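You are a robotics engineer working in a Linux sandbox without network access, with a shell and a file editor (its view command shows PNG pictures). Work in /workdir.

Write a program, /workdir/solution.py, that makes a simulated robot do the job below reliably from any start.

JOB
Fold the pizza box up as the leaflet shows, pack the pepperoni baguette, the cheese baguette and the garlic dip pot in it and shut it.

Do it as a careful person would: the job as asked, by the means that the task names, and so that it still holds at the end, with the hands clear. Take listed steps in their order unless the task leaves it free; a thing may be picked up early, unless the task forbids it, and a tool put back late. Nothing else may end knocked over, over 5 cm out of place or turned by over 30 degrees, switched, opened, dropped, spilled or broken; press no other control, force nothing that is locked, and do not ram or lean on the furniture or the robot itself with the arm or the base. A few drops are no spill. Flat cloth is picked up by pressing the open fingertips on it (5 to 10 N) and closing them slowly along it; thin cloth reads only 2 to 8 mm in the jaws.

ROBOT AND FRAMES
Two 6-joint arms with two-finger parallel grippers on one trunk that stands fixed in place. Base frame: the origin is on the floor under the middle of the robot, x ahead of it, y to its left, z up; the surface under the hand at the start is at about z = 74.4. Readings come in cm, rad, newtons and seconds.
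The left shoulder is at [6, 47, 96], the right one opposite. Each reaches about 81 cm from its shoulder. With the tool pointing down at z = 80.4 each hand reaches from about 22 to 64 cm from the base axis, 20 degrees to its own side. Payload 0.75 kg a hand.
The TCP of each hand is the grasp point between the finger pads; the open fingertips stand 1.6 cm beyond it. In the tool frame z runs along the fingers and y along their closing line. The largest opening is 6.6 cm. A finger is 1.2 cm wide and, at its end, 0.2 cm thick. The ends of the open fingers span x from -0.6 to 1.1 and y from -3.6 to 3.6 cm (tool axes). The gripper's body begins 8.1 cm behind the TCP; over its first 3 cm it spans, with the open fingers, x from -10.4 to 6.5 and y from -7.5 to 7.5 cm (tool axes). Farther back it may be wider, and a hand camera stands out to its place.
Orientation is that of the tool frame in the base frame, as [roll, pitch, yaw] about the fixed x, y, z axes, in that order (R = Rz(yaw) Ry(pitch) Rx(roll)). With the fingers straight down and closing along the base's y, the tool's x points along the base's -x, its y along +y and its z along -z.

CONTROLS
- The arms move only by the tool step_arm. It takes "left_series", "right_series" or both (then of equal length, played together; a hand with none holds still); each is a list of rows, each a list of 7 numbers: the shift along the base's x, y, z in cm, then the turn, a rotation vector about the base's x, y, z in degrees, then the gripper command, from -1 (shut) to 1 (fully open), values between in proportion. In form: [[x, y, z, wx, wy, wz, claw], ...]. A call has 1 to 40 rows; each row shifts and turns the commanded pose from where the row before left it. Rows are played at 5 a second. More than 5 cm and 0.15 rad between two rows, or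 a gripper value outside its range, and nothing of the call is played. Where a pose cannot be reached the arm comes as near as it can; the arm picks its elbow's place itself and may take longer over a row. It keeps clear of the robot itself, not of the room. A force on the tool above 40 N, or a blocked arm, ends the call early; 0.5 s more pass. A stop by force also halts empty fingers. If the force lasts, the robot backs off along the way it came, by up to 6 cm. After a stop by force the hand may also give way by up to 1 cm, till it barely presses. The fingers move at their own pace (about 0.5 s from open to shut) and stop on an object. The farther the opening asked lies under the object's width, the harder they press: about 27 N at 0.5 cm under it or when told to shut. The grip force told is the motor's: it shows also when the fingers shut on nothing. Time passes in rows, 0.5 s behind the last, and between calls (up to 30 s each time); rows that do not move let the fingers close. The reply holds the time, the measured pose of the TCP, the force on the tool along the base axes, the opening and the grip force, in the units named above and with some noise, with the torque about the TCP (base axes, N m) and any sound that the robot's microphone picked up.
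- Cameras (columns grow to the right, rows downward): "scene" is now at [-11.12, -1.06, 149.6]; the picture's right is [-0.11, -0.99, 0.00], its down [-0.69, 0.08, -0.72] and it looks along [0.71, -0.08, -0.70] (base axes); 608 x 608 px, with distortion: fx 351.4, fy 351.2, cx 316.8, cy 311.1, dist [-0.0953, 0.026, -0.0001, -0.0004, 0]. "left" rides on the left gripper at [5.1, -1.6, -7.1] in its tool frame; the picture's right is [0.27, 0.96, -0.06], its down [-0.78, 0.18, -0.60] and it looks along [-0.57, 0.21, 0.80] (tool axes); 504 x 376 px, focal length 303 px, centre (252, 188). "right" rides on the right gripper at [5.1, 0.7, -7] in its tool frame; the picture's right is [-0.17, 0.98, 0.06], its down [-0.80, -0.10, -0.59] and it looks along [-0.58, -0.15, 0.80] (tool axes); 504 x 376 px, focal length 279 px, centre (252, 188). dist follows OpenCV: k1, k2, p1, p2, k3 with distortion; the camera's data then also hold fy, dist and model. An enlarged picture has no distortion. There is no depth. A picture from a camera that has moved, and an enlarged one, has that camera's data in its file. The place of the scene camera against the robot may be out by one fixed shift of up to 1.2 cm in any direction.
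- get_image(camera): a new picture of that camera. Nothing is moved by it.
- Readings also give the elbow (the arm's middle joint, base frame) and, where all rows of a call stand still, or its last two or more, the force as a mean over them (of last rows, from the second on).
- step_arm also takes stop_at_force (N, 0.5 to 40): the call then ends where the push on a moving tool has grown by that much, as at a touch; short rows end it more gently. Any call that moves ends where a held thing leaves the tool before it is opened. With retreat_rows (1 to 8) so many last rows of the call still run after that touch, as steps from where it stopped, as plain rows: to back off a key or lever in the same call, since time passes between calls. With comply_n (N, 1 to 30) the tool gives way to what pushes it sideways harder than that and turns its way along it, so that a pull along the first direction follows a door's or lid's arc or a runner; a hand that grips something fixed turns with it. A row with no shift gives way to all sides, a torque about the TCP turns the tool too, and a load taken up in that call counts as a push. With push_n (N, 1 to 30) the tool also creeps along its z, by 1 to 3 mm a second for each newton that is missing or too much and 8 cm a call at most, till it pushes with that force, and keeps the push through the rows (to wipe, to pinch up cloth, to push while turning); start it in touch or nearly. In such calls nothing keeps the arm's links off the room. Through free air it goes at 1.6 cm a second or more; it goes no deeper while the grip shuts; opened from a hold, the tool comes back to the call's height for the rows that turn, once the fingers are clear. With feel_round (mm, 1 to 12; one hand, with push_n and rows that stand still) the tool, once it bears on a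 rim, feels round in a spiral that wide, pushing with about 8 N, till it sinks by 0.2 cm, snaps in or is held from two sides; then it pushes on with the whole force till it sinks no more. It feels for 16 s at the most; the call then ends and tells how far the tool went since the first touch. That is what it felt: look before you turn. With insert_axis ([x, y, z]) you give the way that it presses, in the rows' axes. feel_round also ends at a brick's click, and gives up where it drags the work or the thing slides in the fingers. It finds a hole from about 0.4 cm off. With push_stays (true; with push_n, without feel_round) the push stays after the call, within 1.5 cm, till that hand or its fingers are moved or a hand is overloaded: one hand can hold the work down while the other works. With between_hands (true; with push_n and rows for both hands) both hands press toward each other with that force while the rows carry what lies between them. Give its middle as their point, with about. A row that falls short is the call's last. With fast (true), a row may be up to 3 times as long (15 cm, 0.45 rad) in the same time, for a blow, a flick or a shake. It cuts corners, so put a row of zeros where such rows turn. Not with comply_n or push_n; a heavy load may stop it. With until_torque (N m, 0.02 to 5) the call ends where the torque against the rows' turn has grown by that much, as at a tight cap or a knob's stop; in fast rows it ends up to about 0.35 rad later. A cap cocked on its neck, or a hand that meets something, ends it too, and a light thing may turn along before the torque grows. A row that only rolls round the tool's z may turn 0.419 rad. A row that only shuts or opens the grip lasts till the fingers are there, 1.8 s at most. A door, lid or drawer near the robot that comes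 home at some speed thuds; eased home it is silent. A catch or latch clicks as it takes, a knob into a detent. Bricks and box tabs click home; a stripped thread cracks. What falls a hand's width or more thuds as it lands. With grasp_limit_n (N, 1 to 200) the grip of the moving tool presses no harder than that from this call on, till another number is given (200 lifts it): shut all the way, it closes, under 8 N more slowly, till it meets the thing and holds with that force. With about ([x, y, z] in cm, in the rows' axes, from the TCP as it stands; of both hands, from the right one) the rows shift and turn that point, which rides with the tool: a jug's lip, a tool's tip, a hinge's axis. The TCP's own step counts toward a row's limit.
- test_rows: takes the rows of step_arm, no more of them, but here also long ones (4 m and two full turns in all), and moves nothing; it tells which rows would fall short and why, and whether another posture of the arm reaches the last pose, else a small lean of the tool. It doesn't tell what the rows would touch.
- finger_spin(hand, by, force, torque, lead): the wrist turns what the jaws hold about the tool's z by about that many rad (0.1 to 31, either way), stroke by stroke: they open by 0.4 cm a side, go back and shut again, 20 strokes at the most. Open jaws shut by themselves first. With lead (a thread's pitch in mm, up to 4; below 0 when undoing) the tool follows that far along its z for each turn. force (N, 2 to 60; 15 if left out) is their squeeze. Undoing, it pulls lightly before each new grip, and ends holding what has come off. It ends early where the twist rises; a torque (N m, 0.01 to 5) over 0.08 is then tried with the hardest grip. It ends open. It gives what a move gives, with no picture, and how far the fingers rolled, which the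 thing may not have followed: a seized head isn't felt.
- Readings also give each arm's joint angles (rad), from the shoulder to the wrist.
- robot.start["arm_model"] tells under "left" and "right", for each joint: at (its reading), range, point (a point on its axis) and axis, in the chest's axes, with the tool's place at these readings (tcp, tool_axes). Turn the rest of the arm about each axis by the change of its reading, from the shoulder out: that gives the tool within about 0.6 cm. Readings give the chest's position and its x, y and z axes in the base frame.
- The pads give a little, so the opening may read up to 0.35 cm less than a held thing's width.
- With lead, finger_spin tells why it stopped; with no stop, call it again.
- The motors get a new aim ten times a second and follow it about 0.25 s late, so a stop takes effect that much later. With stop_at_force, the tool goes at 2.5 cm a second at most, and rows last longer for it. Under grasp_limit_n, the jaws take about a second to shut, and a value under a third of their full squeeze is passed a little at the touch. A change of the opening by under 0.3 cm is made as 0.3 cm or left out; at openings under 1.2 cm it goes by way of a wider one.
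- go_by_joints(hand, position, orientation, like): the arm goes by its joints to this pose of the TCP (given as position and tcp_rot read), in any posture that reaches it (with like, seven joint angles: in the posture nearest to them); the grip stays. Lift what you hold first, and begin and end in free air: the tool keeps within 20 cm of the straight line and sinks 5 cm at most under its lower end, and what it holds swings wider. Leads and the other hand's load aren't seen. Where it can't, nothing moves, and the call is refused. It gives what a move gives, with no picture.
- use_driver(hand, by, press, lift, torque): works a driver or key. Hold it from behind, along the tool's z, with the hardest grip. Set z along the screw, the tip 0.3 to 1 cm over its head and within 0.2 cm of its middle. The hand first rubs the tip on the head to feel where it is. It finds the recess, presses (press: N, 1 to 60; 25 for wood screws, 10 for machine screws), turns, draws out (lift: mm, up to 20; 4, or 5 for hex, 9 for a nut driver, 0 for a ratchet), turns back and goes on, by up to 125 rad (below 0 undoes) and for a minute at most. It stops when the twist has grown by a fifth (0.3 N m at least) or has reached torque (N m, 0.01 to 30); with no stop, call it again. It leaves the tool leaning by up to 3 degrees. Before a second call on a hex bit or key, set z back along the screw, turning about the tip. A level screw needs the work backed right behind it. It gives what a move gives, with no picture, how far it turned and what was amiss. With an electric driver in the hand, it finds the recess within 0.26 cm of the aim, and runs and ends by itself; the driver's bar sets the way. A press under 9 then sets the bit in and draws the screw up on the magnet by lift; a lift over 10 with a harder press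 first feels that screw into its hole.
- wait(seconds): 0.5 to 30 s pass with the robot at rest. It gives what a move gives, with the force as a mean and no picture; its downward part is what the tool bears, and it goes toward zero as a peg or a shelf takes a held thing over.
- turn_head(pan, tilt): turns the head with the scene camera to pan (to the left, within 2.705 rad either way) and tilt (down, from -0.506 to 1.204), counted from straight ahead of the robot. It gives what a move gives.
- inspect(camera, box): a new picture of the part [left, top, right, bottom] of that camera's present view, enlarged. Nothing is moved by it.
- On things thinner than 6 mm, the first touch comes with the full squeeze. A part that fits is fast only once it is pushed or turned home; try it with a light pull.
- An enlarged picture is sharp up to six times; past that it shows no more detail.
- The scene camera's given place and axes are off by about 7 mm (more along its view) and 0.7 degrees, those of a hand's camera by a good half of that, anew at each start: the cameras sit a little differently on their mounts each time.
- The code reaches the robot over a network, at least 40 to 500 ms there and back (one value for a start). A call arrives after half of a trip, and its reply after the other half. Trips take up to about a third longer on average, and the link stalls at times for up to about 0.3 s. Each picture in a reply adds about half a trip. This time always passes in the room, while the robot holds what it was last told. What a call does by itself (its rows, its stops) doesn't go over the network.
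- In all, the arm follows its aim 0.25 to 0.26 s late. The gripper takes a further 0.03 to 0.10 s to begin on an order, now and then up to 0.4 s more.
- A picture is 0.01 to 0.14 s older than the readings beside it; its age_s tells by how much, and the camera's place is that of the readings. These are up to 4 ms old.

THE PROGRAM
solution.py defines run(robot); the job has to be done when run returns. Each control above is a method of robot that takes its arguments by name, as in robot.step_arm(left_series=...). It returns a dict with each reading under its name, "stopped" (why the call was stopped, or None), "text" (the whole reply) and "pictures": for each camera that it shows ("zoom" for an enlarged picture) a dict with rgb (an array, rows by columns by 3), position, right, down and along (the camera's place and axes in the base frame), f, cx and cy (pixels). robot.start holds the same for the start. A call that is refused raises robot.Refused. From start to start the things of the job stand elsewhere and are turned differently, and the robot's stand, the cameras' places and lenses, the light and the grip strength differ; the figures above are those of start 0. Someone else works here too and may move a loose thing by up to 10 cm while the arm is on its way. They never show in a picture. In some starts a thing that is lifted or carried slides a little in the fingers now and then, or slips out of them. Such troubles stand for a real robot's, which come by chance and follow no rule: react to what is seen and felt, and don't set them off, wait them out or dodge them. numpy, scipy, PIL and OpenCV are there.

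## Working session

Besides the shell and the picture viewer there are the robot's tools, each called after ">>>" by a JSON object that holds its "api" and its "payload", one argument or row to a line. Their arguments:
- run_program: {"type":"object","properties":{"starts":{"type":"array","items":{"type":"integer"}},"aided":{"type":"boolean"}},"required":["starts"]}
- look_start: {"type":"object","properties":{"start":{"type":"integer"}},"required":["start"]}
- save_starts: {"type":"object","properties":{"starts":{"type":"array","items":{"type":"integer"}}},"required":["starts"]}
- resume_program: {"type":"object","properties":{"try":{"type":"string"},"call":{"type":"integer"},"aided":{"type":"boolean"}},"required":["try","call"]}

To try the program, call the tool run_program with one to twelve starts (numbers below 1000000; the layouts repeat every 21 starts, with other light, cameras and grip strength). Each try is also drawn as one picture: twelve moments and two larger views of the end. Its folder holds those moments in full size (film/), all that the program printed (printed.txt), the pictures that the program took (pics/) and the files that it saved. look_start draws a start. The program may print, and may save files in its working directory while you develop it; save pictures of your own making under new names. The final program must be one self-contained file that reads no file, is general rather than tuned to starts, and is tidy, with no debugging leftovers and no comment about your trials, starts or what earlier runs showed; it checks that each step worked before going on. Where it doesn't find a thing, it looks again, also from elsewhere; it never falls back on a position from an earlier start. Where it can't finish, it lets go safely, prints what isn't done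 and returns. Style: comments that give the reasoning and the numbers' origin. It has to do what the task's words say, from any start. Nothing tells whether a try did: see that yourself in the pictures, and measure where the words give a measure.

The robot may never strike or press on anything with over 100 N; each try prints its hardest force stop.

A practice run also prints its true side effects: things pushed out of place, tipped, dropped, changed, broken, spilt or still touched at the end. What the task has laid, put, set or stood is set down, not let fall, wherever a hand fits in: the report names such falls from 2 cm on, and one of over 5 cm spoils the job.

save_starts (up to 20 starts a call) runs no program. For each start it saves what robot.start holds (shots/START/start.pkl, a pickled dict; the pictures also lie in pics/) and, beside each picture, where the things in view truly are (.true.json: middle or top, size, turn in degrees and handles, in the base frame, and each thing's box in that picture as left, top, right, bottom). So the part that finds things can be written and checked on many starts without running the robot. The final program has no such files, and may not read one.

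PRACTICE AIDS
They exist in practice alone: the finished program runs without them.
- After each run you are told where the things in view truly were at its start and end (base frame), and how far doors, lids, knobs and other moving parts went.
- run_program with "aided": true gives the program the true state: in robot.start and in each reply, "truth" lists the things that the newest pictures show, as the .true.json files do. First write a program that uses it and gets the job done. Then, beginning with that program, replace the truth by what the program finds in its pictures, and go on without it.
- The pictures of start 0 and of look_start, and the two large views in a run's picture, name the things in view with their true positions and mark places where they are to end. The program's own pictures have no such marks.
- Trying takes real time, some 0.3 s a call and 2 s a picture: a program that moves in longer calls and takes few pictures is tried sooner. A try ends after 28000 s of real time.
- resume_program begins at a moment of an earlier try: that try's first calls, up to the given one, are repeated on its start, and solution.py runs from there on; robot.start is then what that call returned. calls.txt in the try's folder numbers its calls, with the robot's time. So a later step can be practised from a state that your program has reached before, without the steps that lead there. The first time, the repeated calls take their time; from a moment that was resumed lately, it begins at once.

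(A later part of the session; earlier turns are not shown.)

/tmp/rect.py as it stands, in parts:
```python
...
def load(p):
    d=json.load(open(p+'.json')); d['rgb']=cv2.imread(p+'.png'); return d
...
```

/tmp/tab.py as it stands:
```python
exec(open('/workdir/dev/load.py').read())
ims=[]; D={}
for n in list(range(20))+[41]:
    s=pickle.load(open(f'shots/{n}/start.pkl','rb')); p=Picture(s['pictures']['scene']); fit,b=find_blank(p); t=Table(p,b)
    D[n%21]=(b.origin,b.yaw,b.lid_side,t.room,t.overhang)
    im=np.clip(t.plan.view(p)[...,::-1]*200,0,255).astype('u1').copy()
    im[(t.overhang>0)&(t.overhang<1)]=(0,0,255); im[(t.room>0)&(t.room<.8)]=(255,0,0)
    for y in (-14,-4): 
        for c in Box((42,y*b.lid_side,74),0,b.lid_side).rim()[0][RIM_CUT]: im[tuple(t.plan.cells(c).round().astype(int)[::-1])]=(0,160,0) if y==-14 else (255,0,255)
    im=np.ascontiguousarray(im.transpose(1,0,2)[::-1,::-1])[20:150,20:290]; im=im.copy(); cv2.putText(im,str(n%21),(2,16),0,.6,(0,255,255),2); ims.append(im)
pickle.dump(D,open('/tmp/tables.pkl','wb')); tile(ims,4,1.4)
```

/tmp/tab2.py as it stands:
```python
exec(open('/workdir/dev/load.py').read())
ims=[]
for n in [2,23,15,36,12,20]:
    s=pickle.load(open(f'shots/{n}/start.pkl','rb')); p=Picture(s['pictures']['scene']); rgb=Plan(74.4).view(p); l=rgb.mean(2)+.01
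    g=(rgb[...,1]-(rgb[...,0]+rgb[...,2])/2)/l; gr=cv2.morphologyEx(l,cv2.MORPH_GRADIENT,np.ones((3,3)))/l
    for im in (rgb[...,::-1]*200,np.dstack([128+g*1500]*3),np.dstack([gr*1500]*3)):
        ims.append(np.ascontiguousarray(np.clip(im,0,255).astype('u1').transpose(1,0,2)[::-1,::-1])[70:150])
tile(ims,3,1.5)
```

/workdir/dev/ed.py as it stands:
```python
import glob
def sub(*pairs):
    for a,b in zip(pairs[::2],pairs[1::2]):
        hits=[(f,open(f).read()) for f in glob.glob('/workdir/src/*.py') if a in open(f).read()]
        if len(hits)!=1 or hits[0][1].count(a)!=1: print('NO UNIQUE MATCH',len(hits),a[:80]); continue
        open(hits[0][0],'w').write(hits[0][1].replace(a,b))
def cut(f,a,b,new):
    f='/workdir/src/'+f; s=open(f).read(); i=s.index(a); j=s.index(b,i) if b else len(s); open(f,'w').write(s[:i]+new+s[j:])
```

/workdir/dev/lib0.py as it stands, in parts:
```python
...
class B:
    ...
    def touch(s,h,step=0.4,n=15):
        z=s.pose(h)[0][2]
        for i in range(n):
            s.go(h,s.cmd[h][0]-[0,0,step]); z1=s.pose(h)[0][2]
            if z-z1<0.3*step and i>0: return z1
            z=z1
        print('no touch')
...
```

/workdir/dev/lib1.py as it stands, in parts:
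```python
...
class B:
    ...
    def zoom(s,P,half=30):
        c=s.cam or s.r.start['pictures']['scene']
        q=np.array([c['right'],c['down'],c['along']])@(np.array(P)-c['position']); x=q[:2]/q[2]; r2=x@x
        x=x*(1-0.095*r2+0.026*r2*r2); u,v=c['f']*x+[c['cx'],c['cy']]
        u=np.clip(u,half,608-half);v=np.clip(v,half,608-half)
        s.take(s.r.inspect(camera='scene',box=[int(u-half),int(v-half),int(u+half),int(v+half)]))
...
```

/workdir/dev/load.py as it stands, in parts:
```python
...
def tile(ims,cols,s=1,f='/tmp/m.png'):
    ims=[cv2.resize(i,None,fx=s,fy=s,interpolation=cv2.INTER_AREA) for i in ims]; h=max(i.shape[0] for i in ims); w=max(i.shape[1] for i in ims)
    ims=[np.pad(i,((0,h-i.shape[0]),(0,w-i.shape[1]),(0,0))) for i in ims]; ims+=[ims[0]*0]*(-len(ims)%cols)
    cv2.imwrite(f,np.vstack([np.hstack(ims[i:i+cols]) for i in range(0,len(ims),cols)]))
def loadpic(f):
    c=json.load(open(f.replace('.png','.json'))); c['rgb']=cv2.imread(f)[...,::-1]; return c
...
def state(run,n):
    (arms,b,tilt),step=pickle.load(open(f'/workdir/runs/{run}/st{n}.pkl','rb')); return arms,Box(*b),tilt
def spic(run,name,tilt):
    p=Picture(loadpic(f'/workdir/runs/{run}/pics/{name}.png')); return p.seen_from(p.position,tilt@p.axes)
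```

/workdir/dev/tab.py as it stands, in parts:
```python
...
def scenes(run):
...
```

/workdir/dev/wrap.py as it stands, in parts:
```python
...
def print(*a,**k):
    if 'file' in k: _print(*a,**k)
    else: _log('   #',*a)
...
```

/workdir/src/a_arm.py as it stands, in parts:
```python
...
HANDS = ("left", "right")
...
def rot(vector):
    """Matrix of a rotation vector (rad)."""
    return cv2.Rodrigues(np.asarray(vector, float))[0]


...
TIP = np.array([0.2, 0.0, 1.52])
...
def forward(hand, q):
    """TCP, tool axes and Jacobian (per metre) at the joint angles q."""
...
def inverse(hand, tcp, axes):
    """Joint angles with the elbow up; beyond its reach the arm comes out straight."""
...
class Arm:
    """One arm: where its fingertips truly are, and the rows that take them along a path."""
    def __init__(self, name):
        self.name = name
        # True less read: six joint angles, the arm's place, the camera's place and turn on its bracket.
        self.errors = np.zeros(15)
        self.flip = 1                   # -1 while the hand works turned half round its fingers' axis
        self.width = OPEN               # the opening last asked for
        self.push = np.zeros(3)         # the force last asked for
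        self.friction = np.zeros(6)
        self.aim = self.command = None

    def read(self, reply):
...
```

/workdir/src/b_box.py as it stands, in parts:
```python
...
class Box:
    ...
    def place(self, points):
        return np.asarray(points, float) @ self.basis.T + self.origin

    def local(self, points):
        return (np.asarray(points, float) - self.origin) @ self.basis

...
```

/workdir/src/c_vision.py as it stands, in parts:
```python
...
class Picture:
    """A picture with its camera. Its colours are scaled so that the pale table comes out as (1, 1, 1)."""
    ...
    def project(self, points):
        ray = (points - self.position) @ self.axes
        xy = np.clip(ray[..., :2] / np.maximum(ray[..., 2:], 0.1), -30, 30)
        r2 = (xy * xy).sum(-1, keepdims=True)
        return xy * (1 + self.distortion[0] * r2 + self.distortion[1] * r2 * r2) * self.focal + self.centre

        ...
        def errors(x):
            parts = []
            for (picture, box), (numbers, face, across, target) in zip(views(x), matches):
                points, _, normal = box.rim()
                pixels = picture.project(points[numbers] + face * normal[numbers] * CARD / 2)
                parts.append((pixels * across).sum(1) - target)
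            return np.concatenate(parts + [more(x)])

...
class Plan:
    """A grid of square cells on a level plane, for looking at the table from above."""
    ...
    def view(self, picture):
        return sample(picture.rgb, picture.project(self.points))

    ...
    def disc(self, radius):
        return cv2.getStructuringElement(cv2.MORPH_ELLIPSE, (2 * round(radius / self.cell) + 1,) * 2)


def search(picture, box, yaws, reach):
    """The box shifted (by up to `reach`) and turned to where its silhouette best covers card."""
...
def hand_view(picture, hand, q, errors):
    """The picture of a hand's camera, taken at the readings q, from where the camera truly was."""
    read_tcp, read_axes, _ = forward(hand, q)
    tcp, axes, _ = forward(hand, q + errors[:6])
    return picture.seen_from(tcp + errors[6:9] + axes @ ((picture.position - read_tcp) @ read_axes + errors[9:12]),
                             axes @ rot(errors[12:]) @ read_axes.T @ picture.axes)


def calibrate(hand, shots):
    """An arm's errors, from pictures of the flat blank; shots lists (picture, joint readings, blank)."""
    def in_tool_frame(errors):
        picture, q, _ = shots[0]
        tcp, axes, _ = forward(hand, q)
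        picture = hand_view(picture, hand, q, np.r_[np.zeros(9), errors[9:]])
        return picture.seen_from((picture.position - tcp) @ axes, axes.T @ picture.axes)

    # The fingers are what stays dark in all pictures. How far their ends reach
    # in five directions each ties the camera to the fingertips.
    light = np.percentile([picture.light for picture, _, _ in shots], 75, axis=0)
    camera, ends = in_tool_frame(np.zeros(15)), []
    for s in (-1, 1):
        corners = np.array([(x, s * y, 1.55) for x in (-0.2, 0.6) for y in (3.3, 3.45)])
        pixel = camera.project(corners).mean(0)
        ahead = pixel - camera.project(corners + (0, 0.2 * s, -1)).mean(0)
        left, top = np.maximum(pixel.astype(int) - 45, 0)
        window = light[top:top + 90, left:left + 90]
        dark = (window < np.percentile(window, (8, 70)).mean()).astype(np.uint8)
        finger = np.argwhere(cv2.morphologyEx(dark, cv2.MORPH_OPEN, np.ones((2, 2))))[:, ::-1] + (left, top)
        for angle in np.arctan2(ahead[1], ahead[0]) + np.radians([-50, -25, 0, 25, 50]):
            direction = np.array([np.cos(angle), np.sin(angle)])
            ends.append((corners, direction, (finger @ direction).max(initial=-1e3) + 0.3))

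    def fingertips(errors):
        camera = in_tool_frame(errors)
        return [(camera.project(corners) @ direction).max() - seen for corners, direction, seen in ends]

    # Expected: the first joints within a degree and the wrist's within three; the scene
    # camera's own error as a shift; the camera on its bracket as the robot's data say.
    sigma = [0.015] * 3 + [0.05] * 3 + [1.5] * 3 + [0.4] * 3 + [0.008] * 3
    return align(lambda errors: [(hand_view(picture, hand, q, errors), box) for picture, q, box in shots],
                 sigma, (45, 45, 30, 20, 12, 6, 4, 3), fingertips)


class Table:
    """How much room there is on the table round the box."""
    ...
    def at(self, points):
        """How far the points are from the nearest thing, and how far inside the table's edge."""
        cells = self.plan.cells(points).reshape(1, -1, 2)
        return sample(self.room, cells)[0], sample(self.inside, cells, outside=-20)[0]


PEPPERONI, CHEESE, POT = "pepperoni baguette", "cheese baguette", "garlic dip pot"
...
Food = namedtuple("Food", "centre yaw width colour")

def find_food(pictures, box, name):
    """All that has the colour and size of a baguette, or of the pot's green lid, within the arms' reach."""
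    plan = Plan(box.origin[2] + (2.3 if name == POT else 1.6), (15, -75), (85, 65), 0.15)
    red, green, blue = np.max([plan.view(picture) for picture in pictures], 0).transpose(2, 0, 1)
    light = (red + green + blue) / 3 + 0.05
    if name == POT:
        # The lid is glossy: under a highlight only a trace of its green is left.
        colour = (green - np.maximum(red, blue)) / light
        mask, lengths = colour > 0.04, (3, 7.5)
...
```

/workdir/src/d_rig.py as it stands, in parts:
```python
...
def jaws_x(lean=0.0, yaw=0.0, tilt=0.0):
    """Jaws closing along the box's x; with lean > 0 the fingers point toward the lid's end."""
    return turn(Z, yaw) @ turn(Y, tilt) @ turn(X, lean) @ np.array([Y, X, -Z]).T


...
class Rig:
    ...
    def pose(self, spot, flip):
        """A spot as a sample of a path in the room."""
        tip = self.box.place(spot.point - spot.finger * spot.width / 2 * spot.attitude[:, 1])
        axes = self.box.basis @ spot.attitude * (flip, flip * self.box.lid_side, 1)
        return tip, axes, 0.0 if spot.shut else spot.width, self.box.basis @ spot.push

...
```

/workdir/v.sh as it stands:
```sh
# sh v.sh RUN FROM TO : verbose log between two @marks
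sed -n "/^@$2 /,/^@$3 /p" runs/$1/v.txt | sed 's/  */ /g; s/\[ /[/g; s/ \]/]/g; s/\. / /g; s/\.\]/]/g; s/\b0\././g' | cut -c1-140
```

View /tmp/m.png

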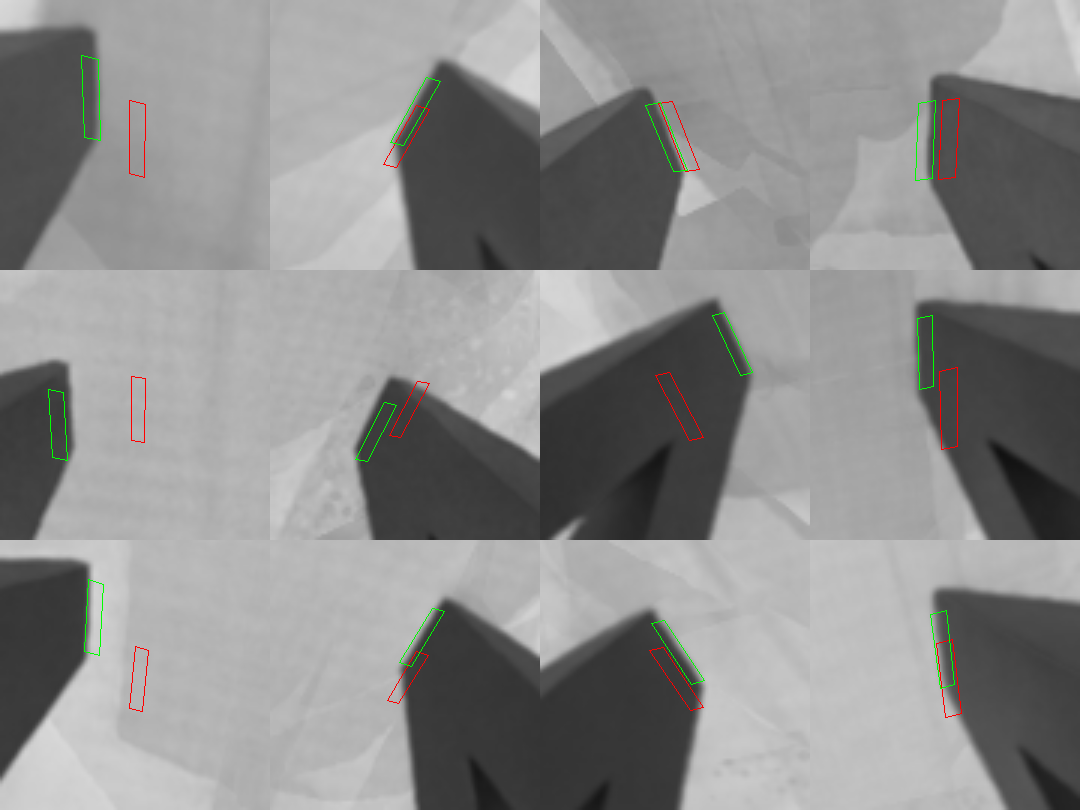

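>>> {"api": "save_starts", "payload": {
  "starts": [110]
}}

```text
shots/110: start.pkl, pics/000_scene.true.json, pics/000_right.true.json, pics/000_left.true.json
```

```bash
cd /workdir && cp -r src bak/060 && grep -n "errors\b\|TIP\|zeros(15)\|zeros(9)" src/*.py | grep -v "^src/c_vision.py:\(8\|9\)[0-9]:" | cut -c1-170; ls runs | tail -16 | tr '\n' ' '
```

```text
src/a_arm.py:50:TIP = np.array([0.2, 0.0, 1.52])
src/a_arm.py:96:        self.errors = np.zeros(15)
src/a_arm.py:117:        tcp, axes, _ = forward(self.name, self.q + self.errors[:6])
src/a_arm.py:118:        return tcp + self.errors[6:9] + axes @ TIP, axes
src/a_arm.py:122:        return inverse(self.name, tip - axes @ TIP - self.errors[6:9], axes) - self.errors[:6]
src/c_vision.py:79:    views(x) lists (picture, box) pairs; more(x) gives further errors in pixels. The edges are
src/c_vision.py:100:        error = errors(x)
src/c_vision.py:101:        slopes = np.array([errors(x + 1e-3 * change) - error for change in np.diag(sigma)]).T / 1e-3
src/c_vision.py:202:def hand_view(picture, hand, q, errors):
src/c_vision.py:205:    tcp, axes, _ = forward(hand, q + errors[:6])
src/c_vision.py:206:    return picture.seen_from(tcp + errors[6:9] + axes @ ((picture.position - read_tcp) @ read_axes + errors[9:12]),
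src/c_vision.py:207:                             axes @ rot(errors[12:]) @ read_axes.T @ picture.axes)
src/c_vision.py:211:    """An arm's errors, from pictures of the flat blank; shots lists (picture, joint readings, blank)."""
src/c_vision.py:212:    def in_tool_frame(errors):
src/c_vision.py:215:        picture = hand_view(picture, hand, q, np.r_[np.zeros(9), errors[9:]])
src/c_vision.py:221:    camera, ends = in_tool_frame(np.zeros(15)), []
src/c_vision.py:234:    def fingertips(errors):
src/c_vision.py:235:        camera = in_tool_frame(errors)
src/c_vision.py:241:    return align(lambda errors: [(hand_view(picture, hand, q, errors), box) for picture, q, box in shots],
src/d_rig.py:116:        stretch = np.linalg.norm(hull[-1] - arm.errors[6:9] - SHOULDER[arm.name])
src/d_rig.py:122:            np.minimum(DECK_X + arm.errors[6] - hull[:, 0], DECK_Z + arm.errors[8] - hull[:, 2]).max(),
src/d_setup.py:53:            arm.errors, fit = calibrate(arm.name, shots)
src/f_pack.py:49:    picture = hand_view(rig.picture(arm.name), arm.name, arm.q, arm.errors)
057_start0 057_start12 057_start14 057_start15 057_start2 057_start7 058_start12 058_start15 058_start2 058_start3 059_start14 059_start2 060_start106 060_start109 060_start110 060_start111 
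```

```bash
cd /workdir && diff -rq src bak/060; cat > dev/recal.py <<'E'
# offline re-calibration; predicts press heights (left: fold_side hold, right: first holds)
exec(open('/workdir/dev/load.py').read())
import re
def shots_of(run,h):
    st=run.split('start')[1]; s=pickle.load(open(f'/workdir/shots/{st}/start.pkl','rb'))
    A=Arm(h); A.read(s); p=Picture(s['pictures'][h]); tcp,ax,_=forward(h,A.q); cp=(p.position-tcp)@ax; ca=ax.T@p.axes
    ns=sorted(int(f.split('/st')[-1][:-4]) for f in glob.glob(f'/workdir/runs/{run}/st*.pkl')); box=state(run,ns[1])[1]; out=[]
    for f in sorted(glob.glob(f'/workdir/runs/{run}/pics/*_{h}.png'))[1:8]:
        p=Picture(loadpic(f)); R=Rotation.from_matrix(p.axes@np.linalg.inv(ca)).as_matrix(); out.append((p,inverse(h,p.position-R@cp,R),box))
    return out
def presses(run):
    "q at the holds on the base, from the logged places"
    out=[]; n=None
    for l in open(f'/workdir/runs/{run}/v.txt'):
        m=re.match(r'@(\d+)',l)
        if m: n=int(m[1])
        m=re.search(r'chose (\w+) (\w) \[(\d+), (\d+)\] (-?1)',l)
        if 'chose' in l: c=m
        m=re.search(r'press (\w) \[(.*)\]',l)
        if m and c and c[1] in('fold_side','fold_ear','stand_side_up','crease_top_strip','crease_far_side','crease_front_wall','fold_wing','crease_back_wall','drag_box') and c[2]==m[1]:
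            arms,box,_=state(run,n); h='left' if m[1]=='l' else 'right'; e=arms[h=='right']['errors']; own=1 if (h=='right')==(box.lid_side>0) else -1; fl=int(c[5])
            ax=box.basis@jaws_x(own*int(c[3]),-own*int(c[4]))*(fl,fl*box.lid_side,1); tip=box.place(np.array(m[2].split(),float))
            T=np.array([.2,0,1.52]) if len(e)==15 else TIP+e[15:]
            out.append((h,inverse(h,tip-ax@T-e[6:9],ax)-e[:6],box,tip[2]-box.origin[2]-.3-.5*abs(ax[2,0]),ax[2,0]))
    return out
if __name__=='__main__':
  for run in sys.argv[1:]:
    P=presses(run)
    for h in HANDS:
        A=Arm(h); A.errors,fit=calibrate(h,shots_of(run,h)); r=[]
        for hh,A.q,box,old,sx in P:
            if hh==h: tip,ax=A.pose(); r.append((old,tip[2]-box.origin[2]-.3-.5*abs(ax[2,0]),sx))
        r=np.array(r); print(run,h[0],'%.2f'%fit,'old %+.2f/%.2f new %+.2f/%.2f'%(r[:,0].mean(),r[:,0].std(),r[:,1].mean(),r[:,1].std()),'up %.1f'%r[:,2].mean(),len(r),A.errors[9:12],A.errors[15:],flush=True)
E
python3 - <<'E'
exec(open('/workdir/dev/ed.py').read())
sub('TIP = np.array([0.2, 0.0, 1.52])','TIP = np.array([0.25, 0.0, 1.52])',
'''        # True less read: six joint angles, the arm's place, the camera's place and turn on its bracket.
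        self.errors = np.zeros(15)''','''        # True less read: six joint angles, the arm's place, the camera's place and turn, the fingertips' place.
        self.errors = np.zeros(18)''',
'return tcp + self.errors[6:9] + axes @ TIP, axes','return tcp + self.errors[6:9] + axes @ (TIP + self.errors[15:]), axes',
'tip - axes @ TIP - self.errors[6:9], axes)','tip - axes @ (TIP + self.errors[15:]) - self.errors[6:9], axes)',
'rot(errors[12:]) @','rot(errors[12:15]) @',
'in_tool_frame(np.zeros(15))','in_tool_frame(np.zeros(18))',
'for x in (-0.2, 0.6) for y in (3.3, 3.45)','for x in (-0.27, 0.77) for y in (3.3, 3.45)',
'''        camera = in_tool_frame(errors)
        return [(camera.project(corners) @ direction).max() - seen for corners, direction, seen in ends]''',
'''        """These are good to half a pixel, so they count four times as much as an edge."""
        camera = in_tool_frame(errors)
        return [4 * ((camera.project(corners + errors[15:]) @ direction).max() - seen) for corners, direction, seen in ends]''',
'[0.4] * 3 + [0.008] * 3\n','[0.5] * 3 + [0.008] * 3 + [0.25] * 3\n')
E
nproc; for r in 059_start2 059_start14 060_start106 060_start109 060_start110 060_start111 058_start12 058_start15 058_start3 057_start0 057_start7; do echo $r; done | OMP_NUM_THREADS=1 xargs -P 4 -n 1 python3 dev/recal.py | sort
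```

```text
2
057_start0 l 1.00 old -0.07/0.02 new -0.04/0.03 up -0.6 13 [0.19 0.56 0.44] [ 0.06 -0.02 -0.07]
057_start0 r 1.00 old -0.04/0.05 new +0.14/0.02 up -0.2 12 [-0.05  0.12 -0.24] [ 0.03 -0.03 -0.19]
057_start7 l 0.93 old +0.10/0.03 new +0.21/0.02 up -0.5 27 [-0.99  0.14  0.65] [ 0.03 -0.01 -0.19]
057_start7 r 1.01 old +0.37/0.12 new +0.12/0.08 up -0.2 24 [-0.59 -0.    0.18] [ 0.   -0.03  0.17]
058_start12 l 0.98 old +0.05/0.03 new +0.08/0.02 up -0.5 13 [ 0.22 -0.24  0.25] [ 0.07  0.01 -0.02]
058_start12 r 0.99 old +0.18/0.06 new +0.09/0.03 up -0.2 11 [ 0.13 -0.32  0.15] [0.04 0.04 0.08]
058_start15 l 0.97 old +0.35/0.36 new +0.26/0.34 up -0.1 17 [-0.35  0.18  0.21] [0.05 0.02 0.1 ]
058_start15 r 1.00 old +0.00/0.04 new +0.03/0.06 up -0.4 12 [0.26 0.12 0.06] [ 0.04  0.07 -0.1 ]
058_start3 l 0.91 old +0.23/0.43 new +0.19/0.44 up -0.5 15 [ 0.12  0.23 -0.65] [0.11 0.05 0.02]
058_start3 r 0.80 old +0.16/0.11 new +0.11/0.10 up -0.1 12 [ 0.24 -0.15  0.26] [-0.06  0.05  0.22]
059_start14 l 1.00 old +0.02/0.10 new +0.05/0.07 up -0.1 8 [-0.01  0.17  0.12] [ 0.12  0.06 -0.01]
059_start14 r 1.00 old +0.30/0.06 new +0.18/0.04 up -0.5 12 [-0.04  0.31  0.21] [0.04 0.02 0.15]
059_start2 l 0.98 old +0.17/0.03 new +0.11/0.02 up -0.5 15 [0.05 0.22 0.02] [0.07 0.02 0.04]
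059_start2 r 1.00 old +0.03/0.07 new +0.09/0.03 up 0.1 8 [-0.25 -0.12  0.15] [0.03 0.03 0.02]
060_start106 l 0.84 old +0.14/0.03 new +0.13/0.02 up -0.5 12 [-0.49  0.26  0.6 ] [0.12 0.04 0.01]
060_start106 r 0.92 old -0.12/0.06 new +0.08/0.13 up 0.1 8 [ 0.1   0.18 -0.02] [ 0.14  0.08 -0.18]
060_start109 l 1.00 old +0.21/0.03 new +0.09/0.03 up -0.6 10 [-0.07  0.67  0.77] [0.07 0.03 0.14]
060_start109 r 1.00 old +0.11/0.07 new +0.15/0.05 up -0.1 8 [ 0.17 -0.18 -1.35] [-0.01  0.01 -0.04]
060_start110 l 1.00 old +0.05/0.02 new +0.05/0.02 up -0.5 12 [ 0.33 -0.12 -0.4 ] [ 0.06  0.03 -0.06]
060_start110 r 1.00 old +0.02/0.08 new +0.11/0.04 up -0.2 9 [ 0.03 -0.01 -0.08] [ 0.05 -0.01 -0.08]
060_start111 l 1.00 old -0.22/0.04 new -0.07/0.09 up -0.5 6 [-0.8   0.3   0.57] [ 0.1  -0.02 -0.26]
060_start111 r 1.00 old -0.05/0.01 new +0.14/0.03 up 0.0 2 [-0.13 -0.01 -0.29] [ 0.09  0.06 -0.22]
```

```bash
cd /workdir; cat dev/tab2.py dev/replan.py; python3 dev/tab2.py 060_start111; ls runs/060_start111/pics | grep scene.png | tr '\n' ' '
```

```text
__name__='x'; exec(open('/workdir/dev/tab.py').read())
ims=[]
for run in sys.argv[1:]:
    S=scenes(run); acc=None
    for n,name in S:
        arms,b,tilt=state(run,n); p=spic(run,name,tilt); t=Table(p,b)
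        if acc is None: acc=np.clip(t.plan.view(p)[...,::-1]*200,0,255).astype('u1'); acc=cv2.resize(acc,None,fx=2,fy=2)
        up=lambda a:cv2.resize(a.astype('u1'),None,fx=2,fy=2,interpolation=cv2.INTER_NEAREST)
        for m,c in ((t.inside>0,(255,0,0)),(t.room==0,(0,0,255))):
            cv2.drawContours(acc,cv2.findContours(up(m),cv2.RETR_LIST,cv2.CHAIN_APPROX_NONE)[0],-1,c,1)
    ims.append(np.ascontiguousarray(acc.transpose(1,0,2)[::-1,::-1]))
tile(ims,2)
__name__='x'; exec(open('/workdir/dev/tab.py').read())
src=open('/workdir/src/d_rig.py').read(); import textwrap
f=textwrap.dedent(src[src.index('    def strain('):src.index('    def choose(')]).replace('def strain','def terms').replace('], 0).sum()','], 0),q'); exec(f)
N='soft reach shoulder sing q4hi q3 q5 deck floor other'.split()
class Why(Rehearsal):
    def play(s,*paths,**k):
        w0=dict(s.worst); Rehearsal.play(s,*paths)
        for p in paths:
            t,q=terms(s,p.arm,*p.arm.aim); ex=[s.worst[p.arm]-t.sum()] if s.worst[p.arm]>w0[p.arm] else [0]
            for n,v in zip(N+['table'],[*t,*ex]):
                if v>W.get((p.arm.name[0],n),(.25,))[0]: W[p.arm.name[0],n]=v,s.box.local(p.arm.aim[0]).round().astype(int)
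        return True
def mkrig(run,n,name=None):
    arms,b,tilt=state(run,n); rig=Rig.__new__(Rig); rig.arms=[Arm(h) for h in HANDS]
    for a,d in zip(rig.arms,arms): a.__dict__.update(d)
    rig.box=b; rig.engaged=[]; rig.clicks=0; rig.untouched=False
    if name: rig.table=Table(spic(run,name,tilt),b)
    return rig
def why(rig,b,ms):
    global W; W={}; w=sum(sum(Why(rig,b,m).worst.values()) for m in ms)
    return '(%.1f,%.1f,%.0f) %.1f '%(*b.origin[:2],b.yaw,w)+' '.join('%s-%s %.1f'%(*k,v[0]) for k,v in W.items())
def mv(l):
    w=l.split()[2:]; f=globals()[w[0]]
    if w[0]=='fold_ear': return partial(f,s=int(w[1]),end=int(w[2]),name=' '.join(w[3:]))
    return partial(f,s=int(w[1])) if len(w)==2 else close_lid if w[0]=='put_in' else f
if 'replan' in sys.argv[0]:
  for run in sys.argv[1:]:
    L=[l for l in open(f'/workdir/runs/{run}/log.txt') if re.match(r'@\d+ t=',l)]; S=dict(scenes(run)); print('##',run)
    for i,l in enumerate(L):
        n=int(l.split()[0][1:])
        if 'drag' not in l or n not in S or (i and 'drag' in L[i-1]): continue
        nxt=next(x for x in L[i:] if 'drag' not in x); ms=[mv(nxt)]
        rig=mkrig(run,n,S[n]); t0=time.time(); g=best_place(rig,ms[0]); t0=time.time()-t0
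        print(n,*nxt.split()[2:4],why(rig,rig.box,ms),'->',why(rig,g,ms) if g is not rig.box else 'stay','%.0fs'%t0)
000_scene.png 004_scene.png 073_scene.png 095_scene.png 153_scene.png 173_scene.png 194_scene.png 211_scene.png 236_scene.png 255_scene.png 273_scene.png 292_scene.png 
```

View /tmp/m.png

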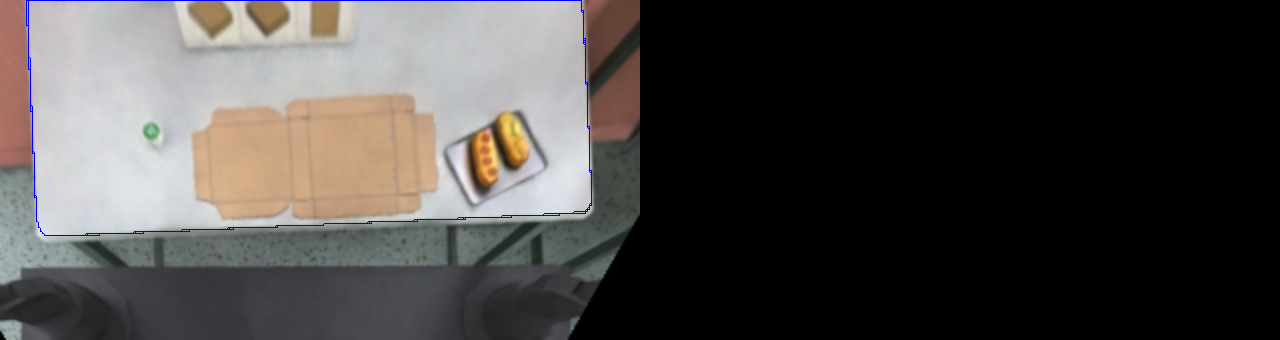

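```bash
cd /workdir && cat > /tmp/e.py <<'E'
__name__='x'; exec(open('/workdir/dev/tab.py').read())
ims=[]
for run in ('060_start111','058_start12','058_start15','059_start2'):
    n,name=scenes(run)[0]
    arms,b,tilt=state(run,n); p=spic(run,name,tilt); t=Table(p,b)
    z=spic(run,sorted(glob.glob(f'/workdir/runs/{run}/pics/*zoom.png'))[0].split('/')[-1][:-4],tilt)
    xs=np.arange(20,45,.1); e=xs[np.argmax(t.at(np.c_[xs,xs*0-8])[1]>0)]
    pl=Plan(b.origin[2],(e-5,-20),(e+7,5),.05); im=np.ascontiguousarray(np.clip(pl.view(z)[...,::-1]*200,0,255).astype('u1'))
    ins=np.array([t.at(r)[1] for r in pl.points]); im[(abs(ins)<.03)&(np.arange(len(im))[:,None]%20<5)]=(255,0,0)
    ims.append(np.ascontiguousarray(im.transpose(1,0,2)[::-1,::-1])); print(run,e,b.origin)
tile(ims,2)
E
python3 /tmp/e.py
```

```text
060_start111 33.9000000000002 [ 50.43 -13.44  74.62]
058_start12 33.9000000000002 [48.1  -3.11 75.22]
058_start15 30.900000000000155 [48.6   0.02 72.75]
059_start2 28.40000000000012 [ 41.92 -14.42  75.62]
```

View /tmp/m.png

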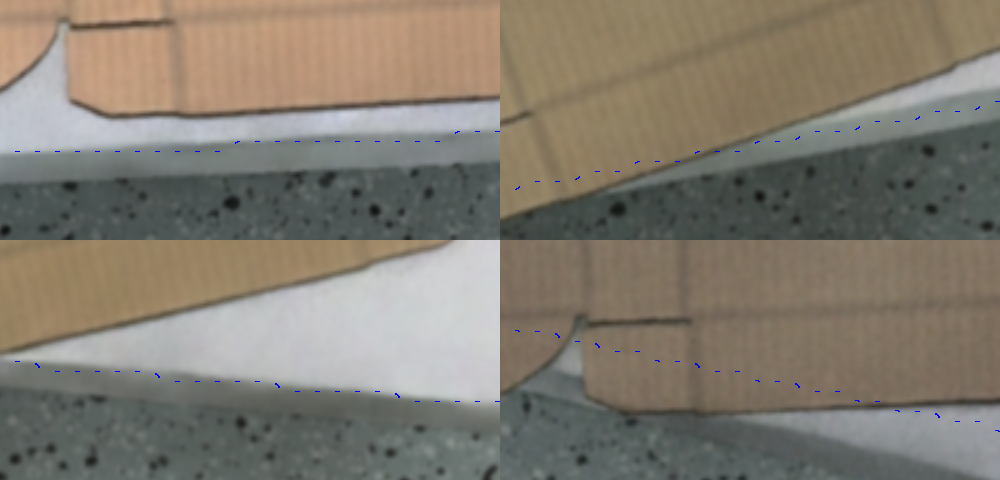

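```bash
cd /workdir && sh v.sh 060_start106 566 606 | cut -c1-130; ls runs/060_start106/pics | grep png | tail -42 | head -14 | tr '\n' ' '
```

```text
@566 t=1482 put_in cheese baguette (array([12.5, -40.1]), -73, 5.9) 8.0
 chose put_in r [0, 0, 0, 0] -1 strain .0
 571 put_in r [12.6 -40.2 3.8] e [.1 0 -0] F [3 0 4] w6.6
 572 put_in r [12.6 -40.2 3.1] e [-.3 -0 -.2] F [-9 0 4] w6.6
 573 put_in r [12.6 -40.2 3.1] e [.2 0 .3] F [2 0 -6] w6.6
 574 put_in r [12.6 -40.2 3.1] e [-.1 .1 -0] F [-9 0 2] w6.6
 575 put_in r [12.6 -40.2 .8] e [0 -0 -0] F [-5 0 4] w6.6
 578 put_in r [12.6 -40.2 7.5] e [.1 0 -.1] F [0 0 -8] w4.9
 579 put_in r [-4.3 -1.6 7.5] e [.1 -.3 .1] F [-8 -10 0] w4.9
 581 put_in r [-4.3 -1.6 .8] e [0 -.2 -.2] F [-2 -4 1] w4.9
 582 put_in r [-4.3 -1.6 .8] e [.2 .2 .2] F [0 0 -8] w4.9
 583 put_in r [-4.3 -1.6 .8] e [-.2 -.1 -.1] F [1 1 2] w4.9
 = [42.1 -11.6] -5 p631
@594 t=1529 put_in cheese baguette (array([-4.5, -3.5]), 6, 6.5) 8.0
 chose put_in r [0, 0, 0, 0] -1 strain .0
 # Letting go and looking again: the cheese baguette is no longer where it was seen.
 = [42.1 -11.6] -5 p643
@606 t=1546 put_in cheese baguette (array([-4.6, -3.3]), 5, 6.3) 8.0
638_zoom.png 639_zoom.png 641_right.png 643_zoom.png 644_zoom.png 645_zoom.png 646_zoom.png 649_zoom.png 650_zoom.png 651_zoom.png 653_right.png 655_zoom.png 656_zoom.png 657_zoom.png 
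```

```bash
cd /workdir && cat > /tmp/f.py <<'E'
exec(open('/workdir/dev/load.py').read())
ims=[]
for f in ('638_zoom','641_right'):
    p=Picture(loadpic(f'/workdir/runs/060_start106/pics/{f}.png')); im=np.clip(p.rgb[...,::-1]*200,0,255).astype('u1')
    t=p.warmth/(p.light+.05); ims+=[im,cv2.applyColorMap(np.clip((t-.3)*400,0,255).astype('u1'),cv2.COLORMAP_JET)]
tile(ims,2,.8)
E
python3 /tmp/f.py
```

```text
(no output)
```

View /tmp/m.png

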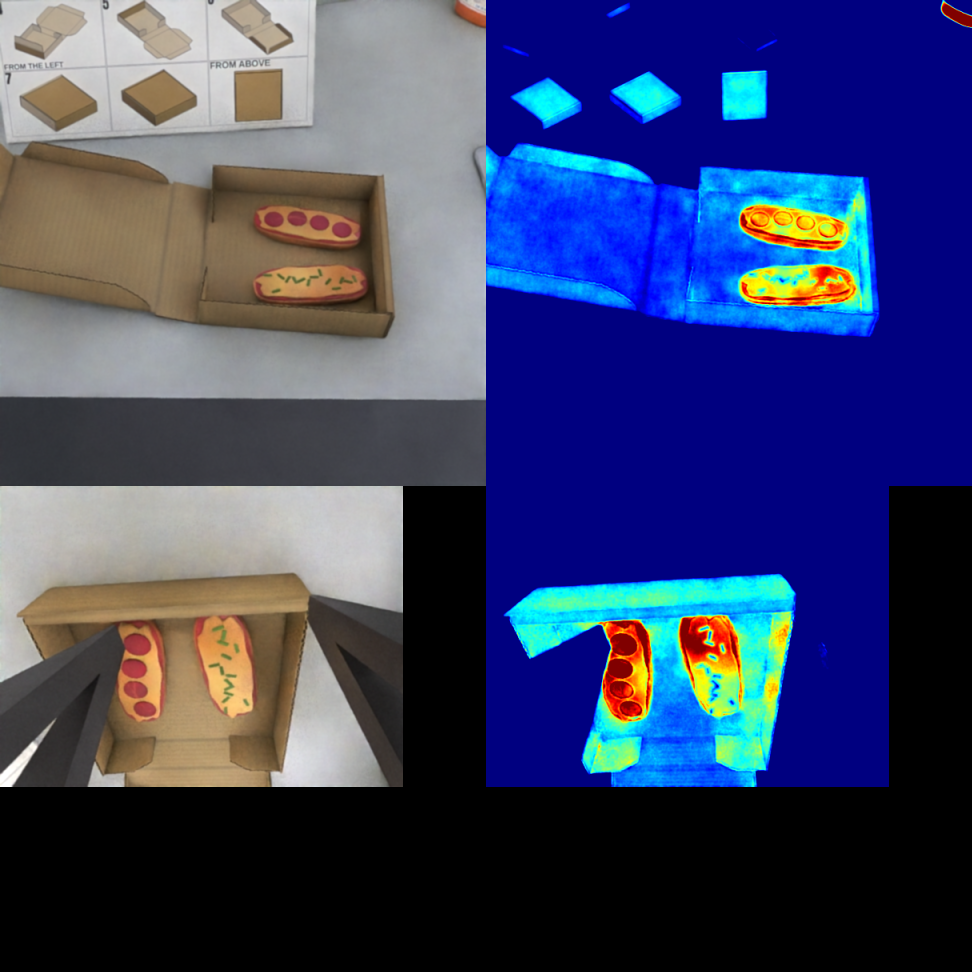

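```bash
cd /workdir && python3 - <<'E'
exec(open('/workdir/dev/ed.py').read())
cut('c_vision.py','def find_food(',None,'''def patches(plan, mask, convex):
    """The separate things in a mask, each as its core and its whole patch."""
    # Filling the outline takes in toppings and print; wearing it down by 1 cm parts neighbours that touch.
    filled = np.zeros(mask.shape, np.uint8)
    closed = cv2.morphologyEx(mask.astype(np.uint8), cv2.MORPH_CLOSE, plan.disc(0.2))
    for outline in cv2.findContours(closed, cv2.RETR_EXTERNAL, cv2.CHAIN_APPROX_NONE)[0]:
        cv2.fillPoly(filled, [cv2.convexHull(outline) if convex else outline], 1)
    count, numbers = cv2.connectedComponents(cv2.erode(filled, plan.disc(1)))
    for number in range(1, count):
        yield numbers == number, cv2.dilate((numbers == number).astype(np.uint8), plan.disc(1))


def find_food(pictures, box, name):
    """All that has the colour and size of a baguette, or of the pot's green lid, within the arms' reach."""
    plan = Plan(box.origin[2] + (2.3 if name == POT else 1.6), (15, -75), (85, 65), 0.15)
    red, green, blue = np.max([plan.view(picture) for picture in pictures], 0).transpose(2, 0, 1)
    light = (red + green + blue) / 3 + 0.05
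    if name == POT:
        # The lid is glossy: under a highlight only a trace of its green is left.
        colour = tint = (green - np.maximum(red, blue)) / light
        limits, lengths = [0.04], (3, 7.5)
    else:
        # This is 0.3 for cheese and 0.8 for pepperoni.
        colour = np.clip((red - green) / np.maximum(red - blue, 0.1), 0, 1)
        # Card in its own shade is nearly as warm as bread, so the limit between them has to be sought.
        tint = (2 * red - green - blue) / light * (light > 0.25)
        limits, lengths = np.arange(0.6, 1.4, 0.07), (9, 17)
    candidates = []
    for limit in limits:
        for core, patch in patches(plan, tint > limit, convex=name == POT):
            points = box.local(plan.points[patch > 0])[:, :2]
            axes = np.linalg.eigh(np.cov(points.T))[1]
            width, length = np.ptp(points @ axes, axis=0)
            # Toppings and print set food apart from a bottle of one colour.
            low, high = np.percentile(colour[core], (15, 80))
            if 3 < width < 7 and lengths[0] < length < lengths[1] and high > 1.15 * low:
                rim, around = patch > cv2.erode(patch, plan.disc(0.45)), cv2.dilate(patch, plan.disc(0.45)) > patch
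                contrast = np.percentile(tint[rim], 25) - np.percentile(tint[around], 75)
                yaw = np.degrees(np.arctan2(axes[1, 1], axes[0, 1])) % 180 - 90
                candidates.append((contrast, Food(points.mean(0), yaw, width, high)))
    found = []
    for contrast, food in sorted(candidates, key=lambda candidate: -candidate[0]):
        if (name == POT or contrast > 0.06) and all(np.linalg.norm(food.centre - other.centre) > 3.5 for other in found):
            found.append(food)
    return found
''')
E
cat > dev/food2.py <<'E'
# all pictures of the packing steps: found baguettes
exec(open('/workdir/dev/load.py').read()); import re
src=open('/workdir/src/c_vision.py').read(); exec(src[src.index('def find_food('):].replace('found.append(food)','found.append(food); C.append(contrast)'))
for run in sys.argv[1:]:
    L=open(f'/workdir/runs/{run}/log.txt').read(); m=re.search(r'p(\d+)\n@(\d+) STEP pack',L)
    if not m: continue
    L=L[m.start():]; L=L[:L.find('STEP shut')] if 'STEP shut' in L else L; print('##',run)
    F={int(f.split('/')[-1].split('_')[0]):f.split('/')[-1][:-4] for f in glob.glob(f'/workdir/runs/{run}/pics/*.png')}
    st=run.split('start')[1]; s=pickle.load(open(f'/workdir/shots/{st}/start.pkl','rb'))
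    for k,m in enumerate(re.finditer(r'@(\d+) t=\d+ put_in (\w+).*?p(\d+)\n',L,re.S)):
        if k>2: break
        arms,b,tilt=state(run,int(m[1])); p=int(m[3]); hn=F[max(n for n in F if n<p and not F[n].endswith(('zoom','scene')))]; h=hn.split('_')[1]
        A=Arm(h); A.read(s); p0=Picture(s['pictures'][h]); tcp,ax,_=forward(h,A.q); cp=(p0.position-tcp)@ax; ca=ax.T@p0.axes
        P=Picture(loadpic(f'/workdir/runs/{run}/pics/{hn}.png')); R=Rotation.from_matrix(P.axes@np.linalg.inv(ca)).as_matrix(); e=np.resize(arms[h=='right']['errors'],18)
        o=''
        for nm,pics in (('hand',[hand_view(P,h,inverse(h,P.position-R@cp,R),e)]),('after',[spic(run,F[n],tilt) for n in (p+1,p+2,p+3) if n in F])):
            if not pics or (nm=='hand' and m[2]=='garlic'): continue
            C=[]; t0=time.time(); f=find_food(pics,b,CHEESE); t0=time.time()-t0
            o+=f' {nm}: '+' '.join('(%.1f,%.1f)%.0f/w%.1f/c%.1f/%.2f'%(*x.centre,x.yaw,x.width,x.colour,c) for x,c in zip(f,C))
        print(m[2][:3],o,flush=True)
print(t0)
E
python3 dev/food2.py 060_start106 060_start109 059_start2 059_start14 058_start3 058_start15 057_start7 057_start0
```

```text
## 060_start106
pep  hand: (13.2,-31.7)85/w5.3/c1.0/0.83 (14.4,-39.8)-83/w6.1/c0.5/0.56 after: (12.6,-40.1)-73/w6.0/c0.6/0.71 (4.0,-1.9)-7/w6.1/c1.0/0.22
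che  hand: (12.7,-40.2)-72/w5.3/c0.5/0.82 after: (-4.6,-2.4)9/w5.6/c0.5/0.21 (3.9,-1.8)-7/w6.0/c1.0/0.21
che  hand: (3.9,-1.2)-13/w5.1/c1.0/0.31 after: (-4.6,-2.4)9/w5.6/c0.5/0.21 (4.0,-1.8)-7/w6.1/c1.0/0.21
## 060_start109
pep  hand: (9.3,-33.4)-16/w5.2/c1.0/0.77 after: (0.9,-35.9)-9/w5.6/c0.6/0.62 (4.1,-2.0)-8/w5.7/c1.0/0.23
che  hand: (0.9,-35.8)-11/w5.1/c0.5/0.66 after: (-4.1,-1.6)7/w5.5/c0.5/0.30 (4.1,-2.0)-8/w5.6/c1.0/0.23
gar  after: (-3.9,-1.5)7/w5.3/c0.5/0.25 (4.2,-2.1)-9/w5.8/c1.0/0.20
## 059_start2
pep  hand: (-11.1,-42.2)-63/w4.9/c0.3/0.71 (-13.6,-34.6)-35/w4.7/c0.8/0.62 after: (-10.7,-42.1)-69/w5.5/c0.3/0.64 (4.2,-1.7)-7/w5.6/c0.7/0.31
che  hand: (-10.6,-42.2)-67/w4.7/c0.3/0.69 after: (-4.1,-1.8)6/w5.2/c0.3/0.34 (4.2,-1.7)-8/w5.4/c0.7/0.30
gar  after: (-4.2,-1.6)8/w4.7/c0.3/0.41 (4.1,-1.6)-8/w5.7/c0.7/0.32
## 059_start14
pep  hand: (16.4,52.7)41/w4.7/c0.4/0.77 (23.1,56.0)62/w4.6/c1.0/0.72 after: (16.4,52.6)42/w5.8/c0.6/0.47 (4.2,1.5)9/w5.5/c1.0/0.28
che  hand: (16.6,52.6)40/w4.6/c0.4/0.83 after: (-4.2,1.8)-9/w5.0/c0.5/0.31 (4.2,1.6)9/w5.5/c1.0/0.27
gar  after: (-4.2,1.8)-8/w5.1/c0.5/0.33 (4.3,1.6)9/w5.5/c1.0/0.29
## 058_start3
pep  hand: (-4.1,-46.2)-72/w4.8/c1.0/0.75 after: (-5.2,-37.9)-89/w5.4/c0.5/0.70 (4.2,-1.5)-7/w5.8/c1.0/0.24
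che  hand: (-5.2,-37.9)-88/w4.9/c0.5/0.68 after: (-4.2,-1.8)9/w5.4/c0.5/0.23 (4.2,-1.5)-7/w5.8/c1.0/0.23
gar  after: (4.2,-1.5)-7/w5.9/c1.0/0.24 (-4.2,-1.7)9/w5.4/c0.5/0.22
## 058_start15
pep  hand: (8.7,-21.6)19/w5.0/c1.0/0.67 (14.9,-30.3)-47/w6.6/c0.6/0.34 after: (15.7,-29.1)-53/w6.5/c0.6/0.28
che  hand: (15.4,-29.3)-52/w5.0/c0.5/0.85 after: (-4.3,-3.4)25/w5.1/c0.5/0.09
gar  after: (-4.3,-3.3)25/w5.1/c0.5/0.09 (4.5,-1.7)-9/w6.1/c1.0/0.07
## 057_start7
pep  hand: (8.7,-28.7)-61/w5.0/c0.9/0.66 (11.5,-38.1)86/w4.2/c0.4/0.41 after: (9.0,-38.8)-82/w5.6/c0.4/0.69 (4.3,-1.7)-6/w5.9/c0.8/0.28
che  hand: (9.0,-39.1)-80/w5.1/c0.4/0.73 after: (-4.2,-1.7)9/w5.6/c0.4/0.29 (4.3,-1.7)-6/w6.0/c0.8/0.28
gar  after: (4.3,-1.7)-6/w6.0/c0.8/0.25 (-4.2,-1.5)6/w5.7/c0.4/0.20
## 057_start0
pep  hand: (-0.1,-45.8)-17/w4.7/c0.9/0.66 after: (-11.4,-39.9)-23/w5.3/c0.5/0.73 (4.2,-1.7)-8/w5.7/c1.0/0.35
che  hand: (-11.3,-39.8)-24/w5.1/c0.4/0.63 after: (4.2,-1.7)-8/w5.6/c1.0/0.35 (-4.3,-2.0)8/w5.4/c0.5/0.30
0.2561910152435303
```

```bash
cd /workdir && cp src/c_vision.py /tmp/cv.py && for v in "(2 * red - green - blue)|0.3, 1.1, 0.06" "(red - green) * 3|0.3, 1.1, 0.06" ; do python3 - "$v" <<'E'
import sys
a,b=sys.argv[1].split('|'); s=open('/tmp/cv.py').read()
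s=s.replace("(2 * red - green - blue) / light * (light > 0.25)",a).replace("0.6, 1.4, 0.07",b); open('/workdir/src/c_vision.py','w').write(s)
E
echo "$v"; python3 dev/food2.py 060_start106 060_start109 059_start2 058_start15 058_start3 | grep -v "^pep\|##" | cut -c1-150; done; cp /tmp/cv.py src/c_vision.py
```

```text
(2 * red - green - blue)|0.3, 1.1, 0.06
che  hand: (12.6,-40.2)-71/w5.2/c0.5/0.42 after: (-4.4,-2.2)9/w5.2/c0.5/0.14 (4.2,-1.8)-6/w5.4/c1.0/0.14
che  hand: (3.9,-1.0)-12/w5.0/c1.0/0.22 (-4.5,-2.1)9/w5.2/c0.5/0.19 after: (-4.4,-2.2)9/w5.1/c0.5/0.14 (4.2,-1.8)-6/w5.4/c1.0/0.14
che  hand: (1.0,-35.8)-11/w5.0/c0.5/0.44 after: (-3.9,-1.5)8/w5.0/c0.5/0.16 (4.3,-1.9)-7/w5.2/c1.0/0.16
gar  after: (-3.7,-1.4)7/w5.0/c0.5/0.17 (4.4,-2.0)-9/w5.3/c1.0/0.15
che  hand: (-10.6,-42.2)-67/w4.7/c0.3/0.41 after: (-4.0,-1.8)7/w4.7/c0.3/0.20 (4.3,-1.7)-7/w5.2/c0.7/0.17
gar  after: (-4.2,-1.7)8/w4.8/c0.3/0.19 (4.2,-1.6)-7/w5.0/c0.7/0.18
che  hand: (15.4,-29.3)-52/w4.9/c0.5/0.29 after: (-3.9,-1.3)9/w4.9/c0.5/0.15 (4.7,-1.5)-8/w5.0/c1.0/0.15
gar  after: (-3.9,-1.3)9/w4.9/c0.4/0.16 (4.7,-1.6)-8/w4.9/c1.0/0.16
che  hand: (-5.1,-38.0)-87/w4.9/c0.5/0.38 after: (4.3,-1.5)-6/w5.4/c1.0/0.16 (-4.0,-1.8)8/w5.0/c0.5/0.15
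gar  after: (-4.0,-1.8)8/w5.0/c0.5/0.16 (4.4,-1.6)-7/w5.5/c1.0/0.16
0.2972297668457031
(red - green) * 3|0.3, 1.1, 0.06
che  hand: (12.6,-40.2)-71/w5.3/c0.5/0.49 after: (-4.4,-2.2)9/w5.2/c0.5/0.23 (4.1,-1.8)-7/w5.5/c1.0/0.18
che  hand: (3.9,-1.1)-12/w5.0/c1.0/0.32 (-4.6,-1.9)8/w5.2/c0.5/0.28 after: (-4.4,-2.2)9/w5.3/c0.5/0.23 (4.2,-1.8)-6/w5.7/c1.0/0.19
che  hand: (1.0,-35.8)-11/w5.1/c0.5/0.54 after: (-3.9,-1.5)8/w5.2/c0.5/0.21 (4.3,-1.9)-7/w5.2/c1.0/0.19
gar  after: (-3.7,-1.4)7/w5.0/c0.5/0.24 (4.4,-2.0)-9/w5.2/c1.0/0.19
che  hand: (-10.6,-42.2)-67/w4.7/c0.3/0.41 after: (-4.0,-1.8)7/w5.0/c0.3/0.17 (4.3,-1.6)-7/w5.2/c0.7/0.13
gar  after: (-4.2,-1.7)8/w4.8/c0.3/0.16 (4.2,-1.6)-7/w5.3/c0.7/0.14
che  hand: (15.4,-29.3)-52/w5.0/c0.5/0.35 after: (-4.0,-1.3)9/w5.0/c0.5/0.19 (4.6,-1.5)-7/w5.4/c1.0/0.17
gar  after: (4.6,-1.5)-8/w5.3/c1.0/0.18 (-4.0,-1.3)9/w5.1/c0.5/0.18
che  hand: (-5.1,-38.0)-87/w4.9/c0.5/0.48 after: (-4.0,-1.8)8/w4.9/c0.5/0.23 (4.3,-1.5)-7/w5.5/c1.0/0.20
gar  after: (-4.0,-1.8)8/w5.0/c0.5/0.23 (4.4,-1.5)-7/w5.5/c1.0/0.19
0.2757377624511719
```

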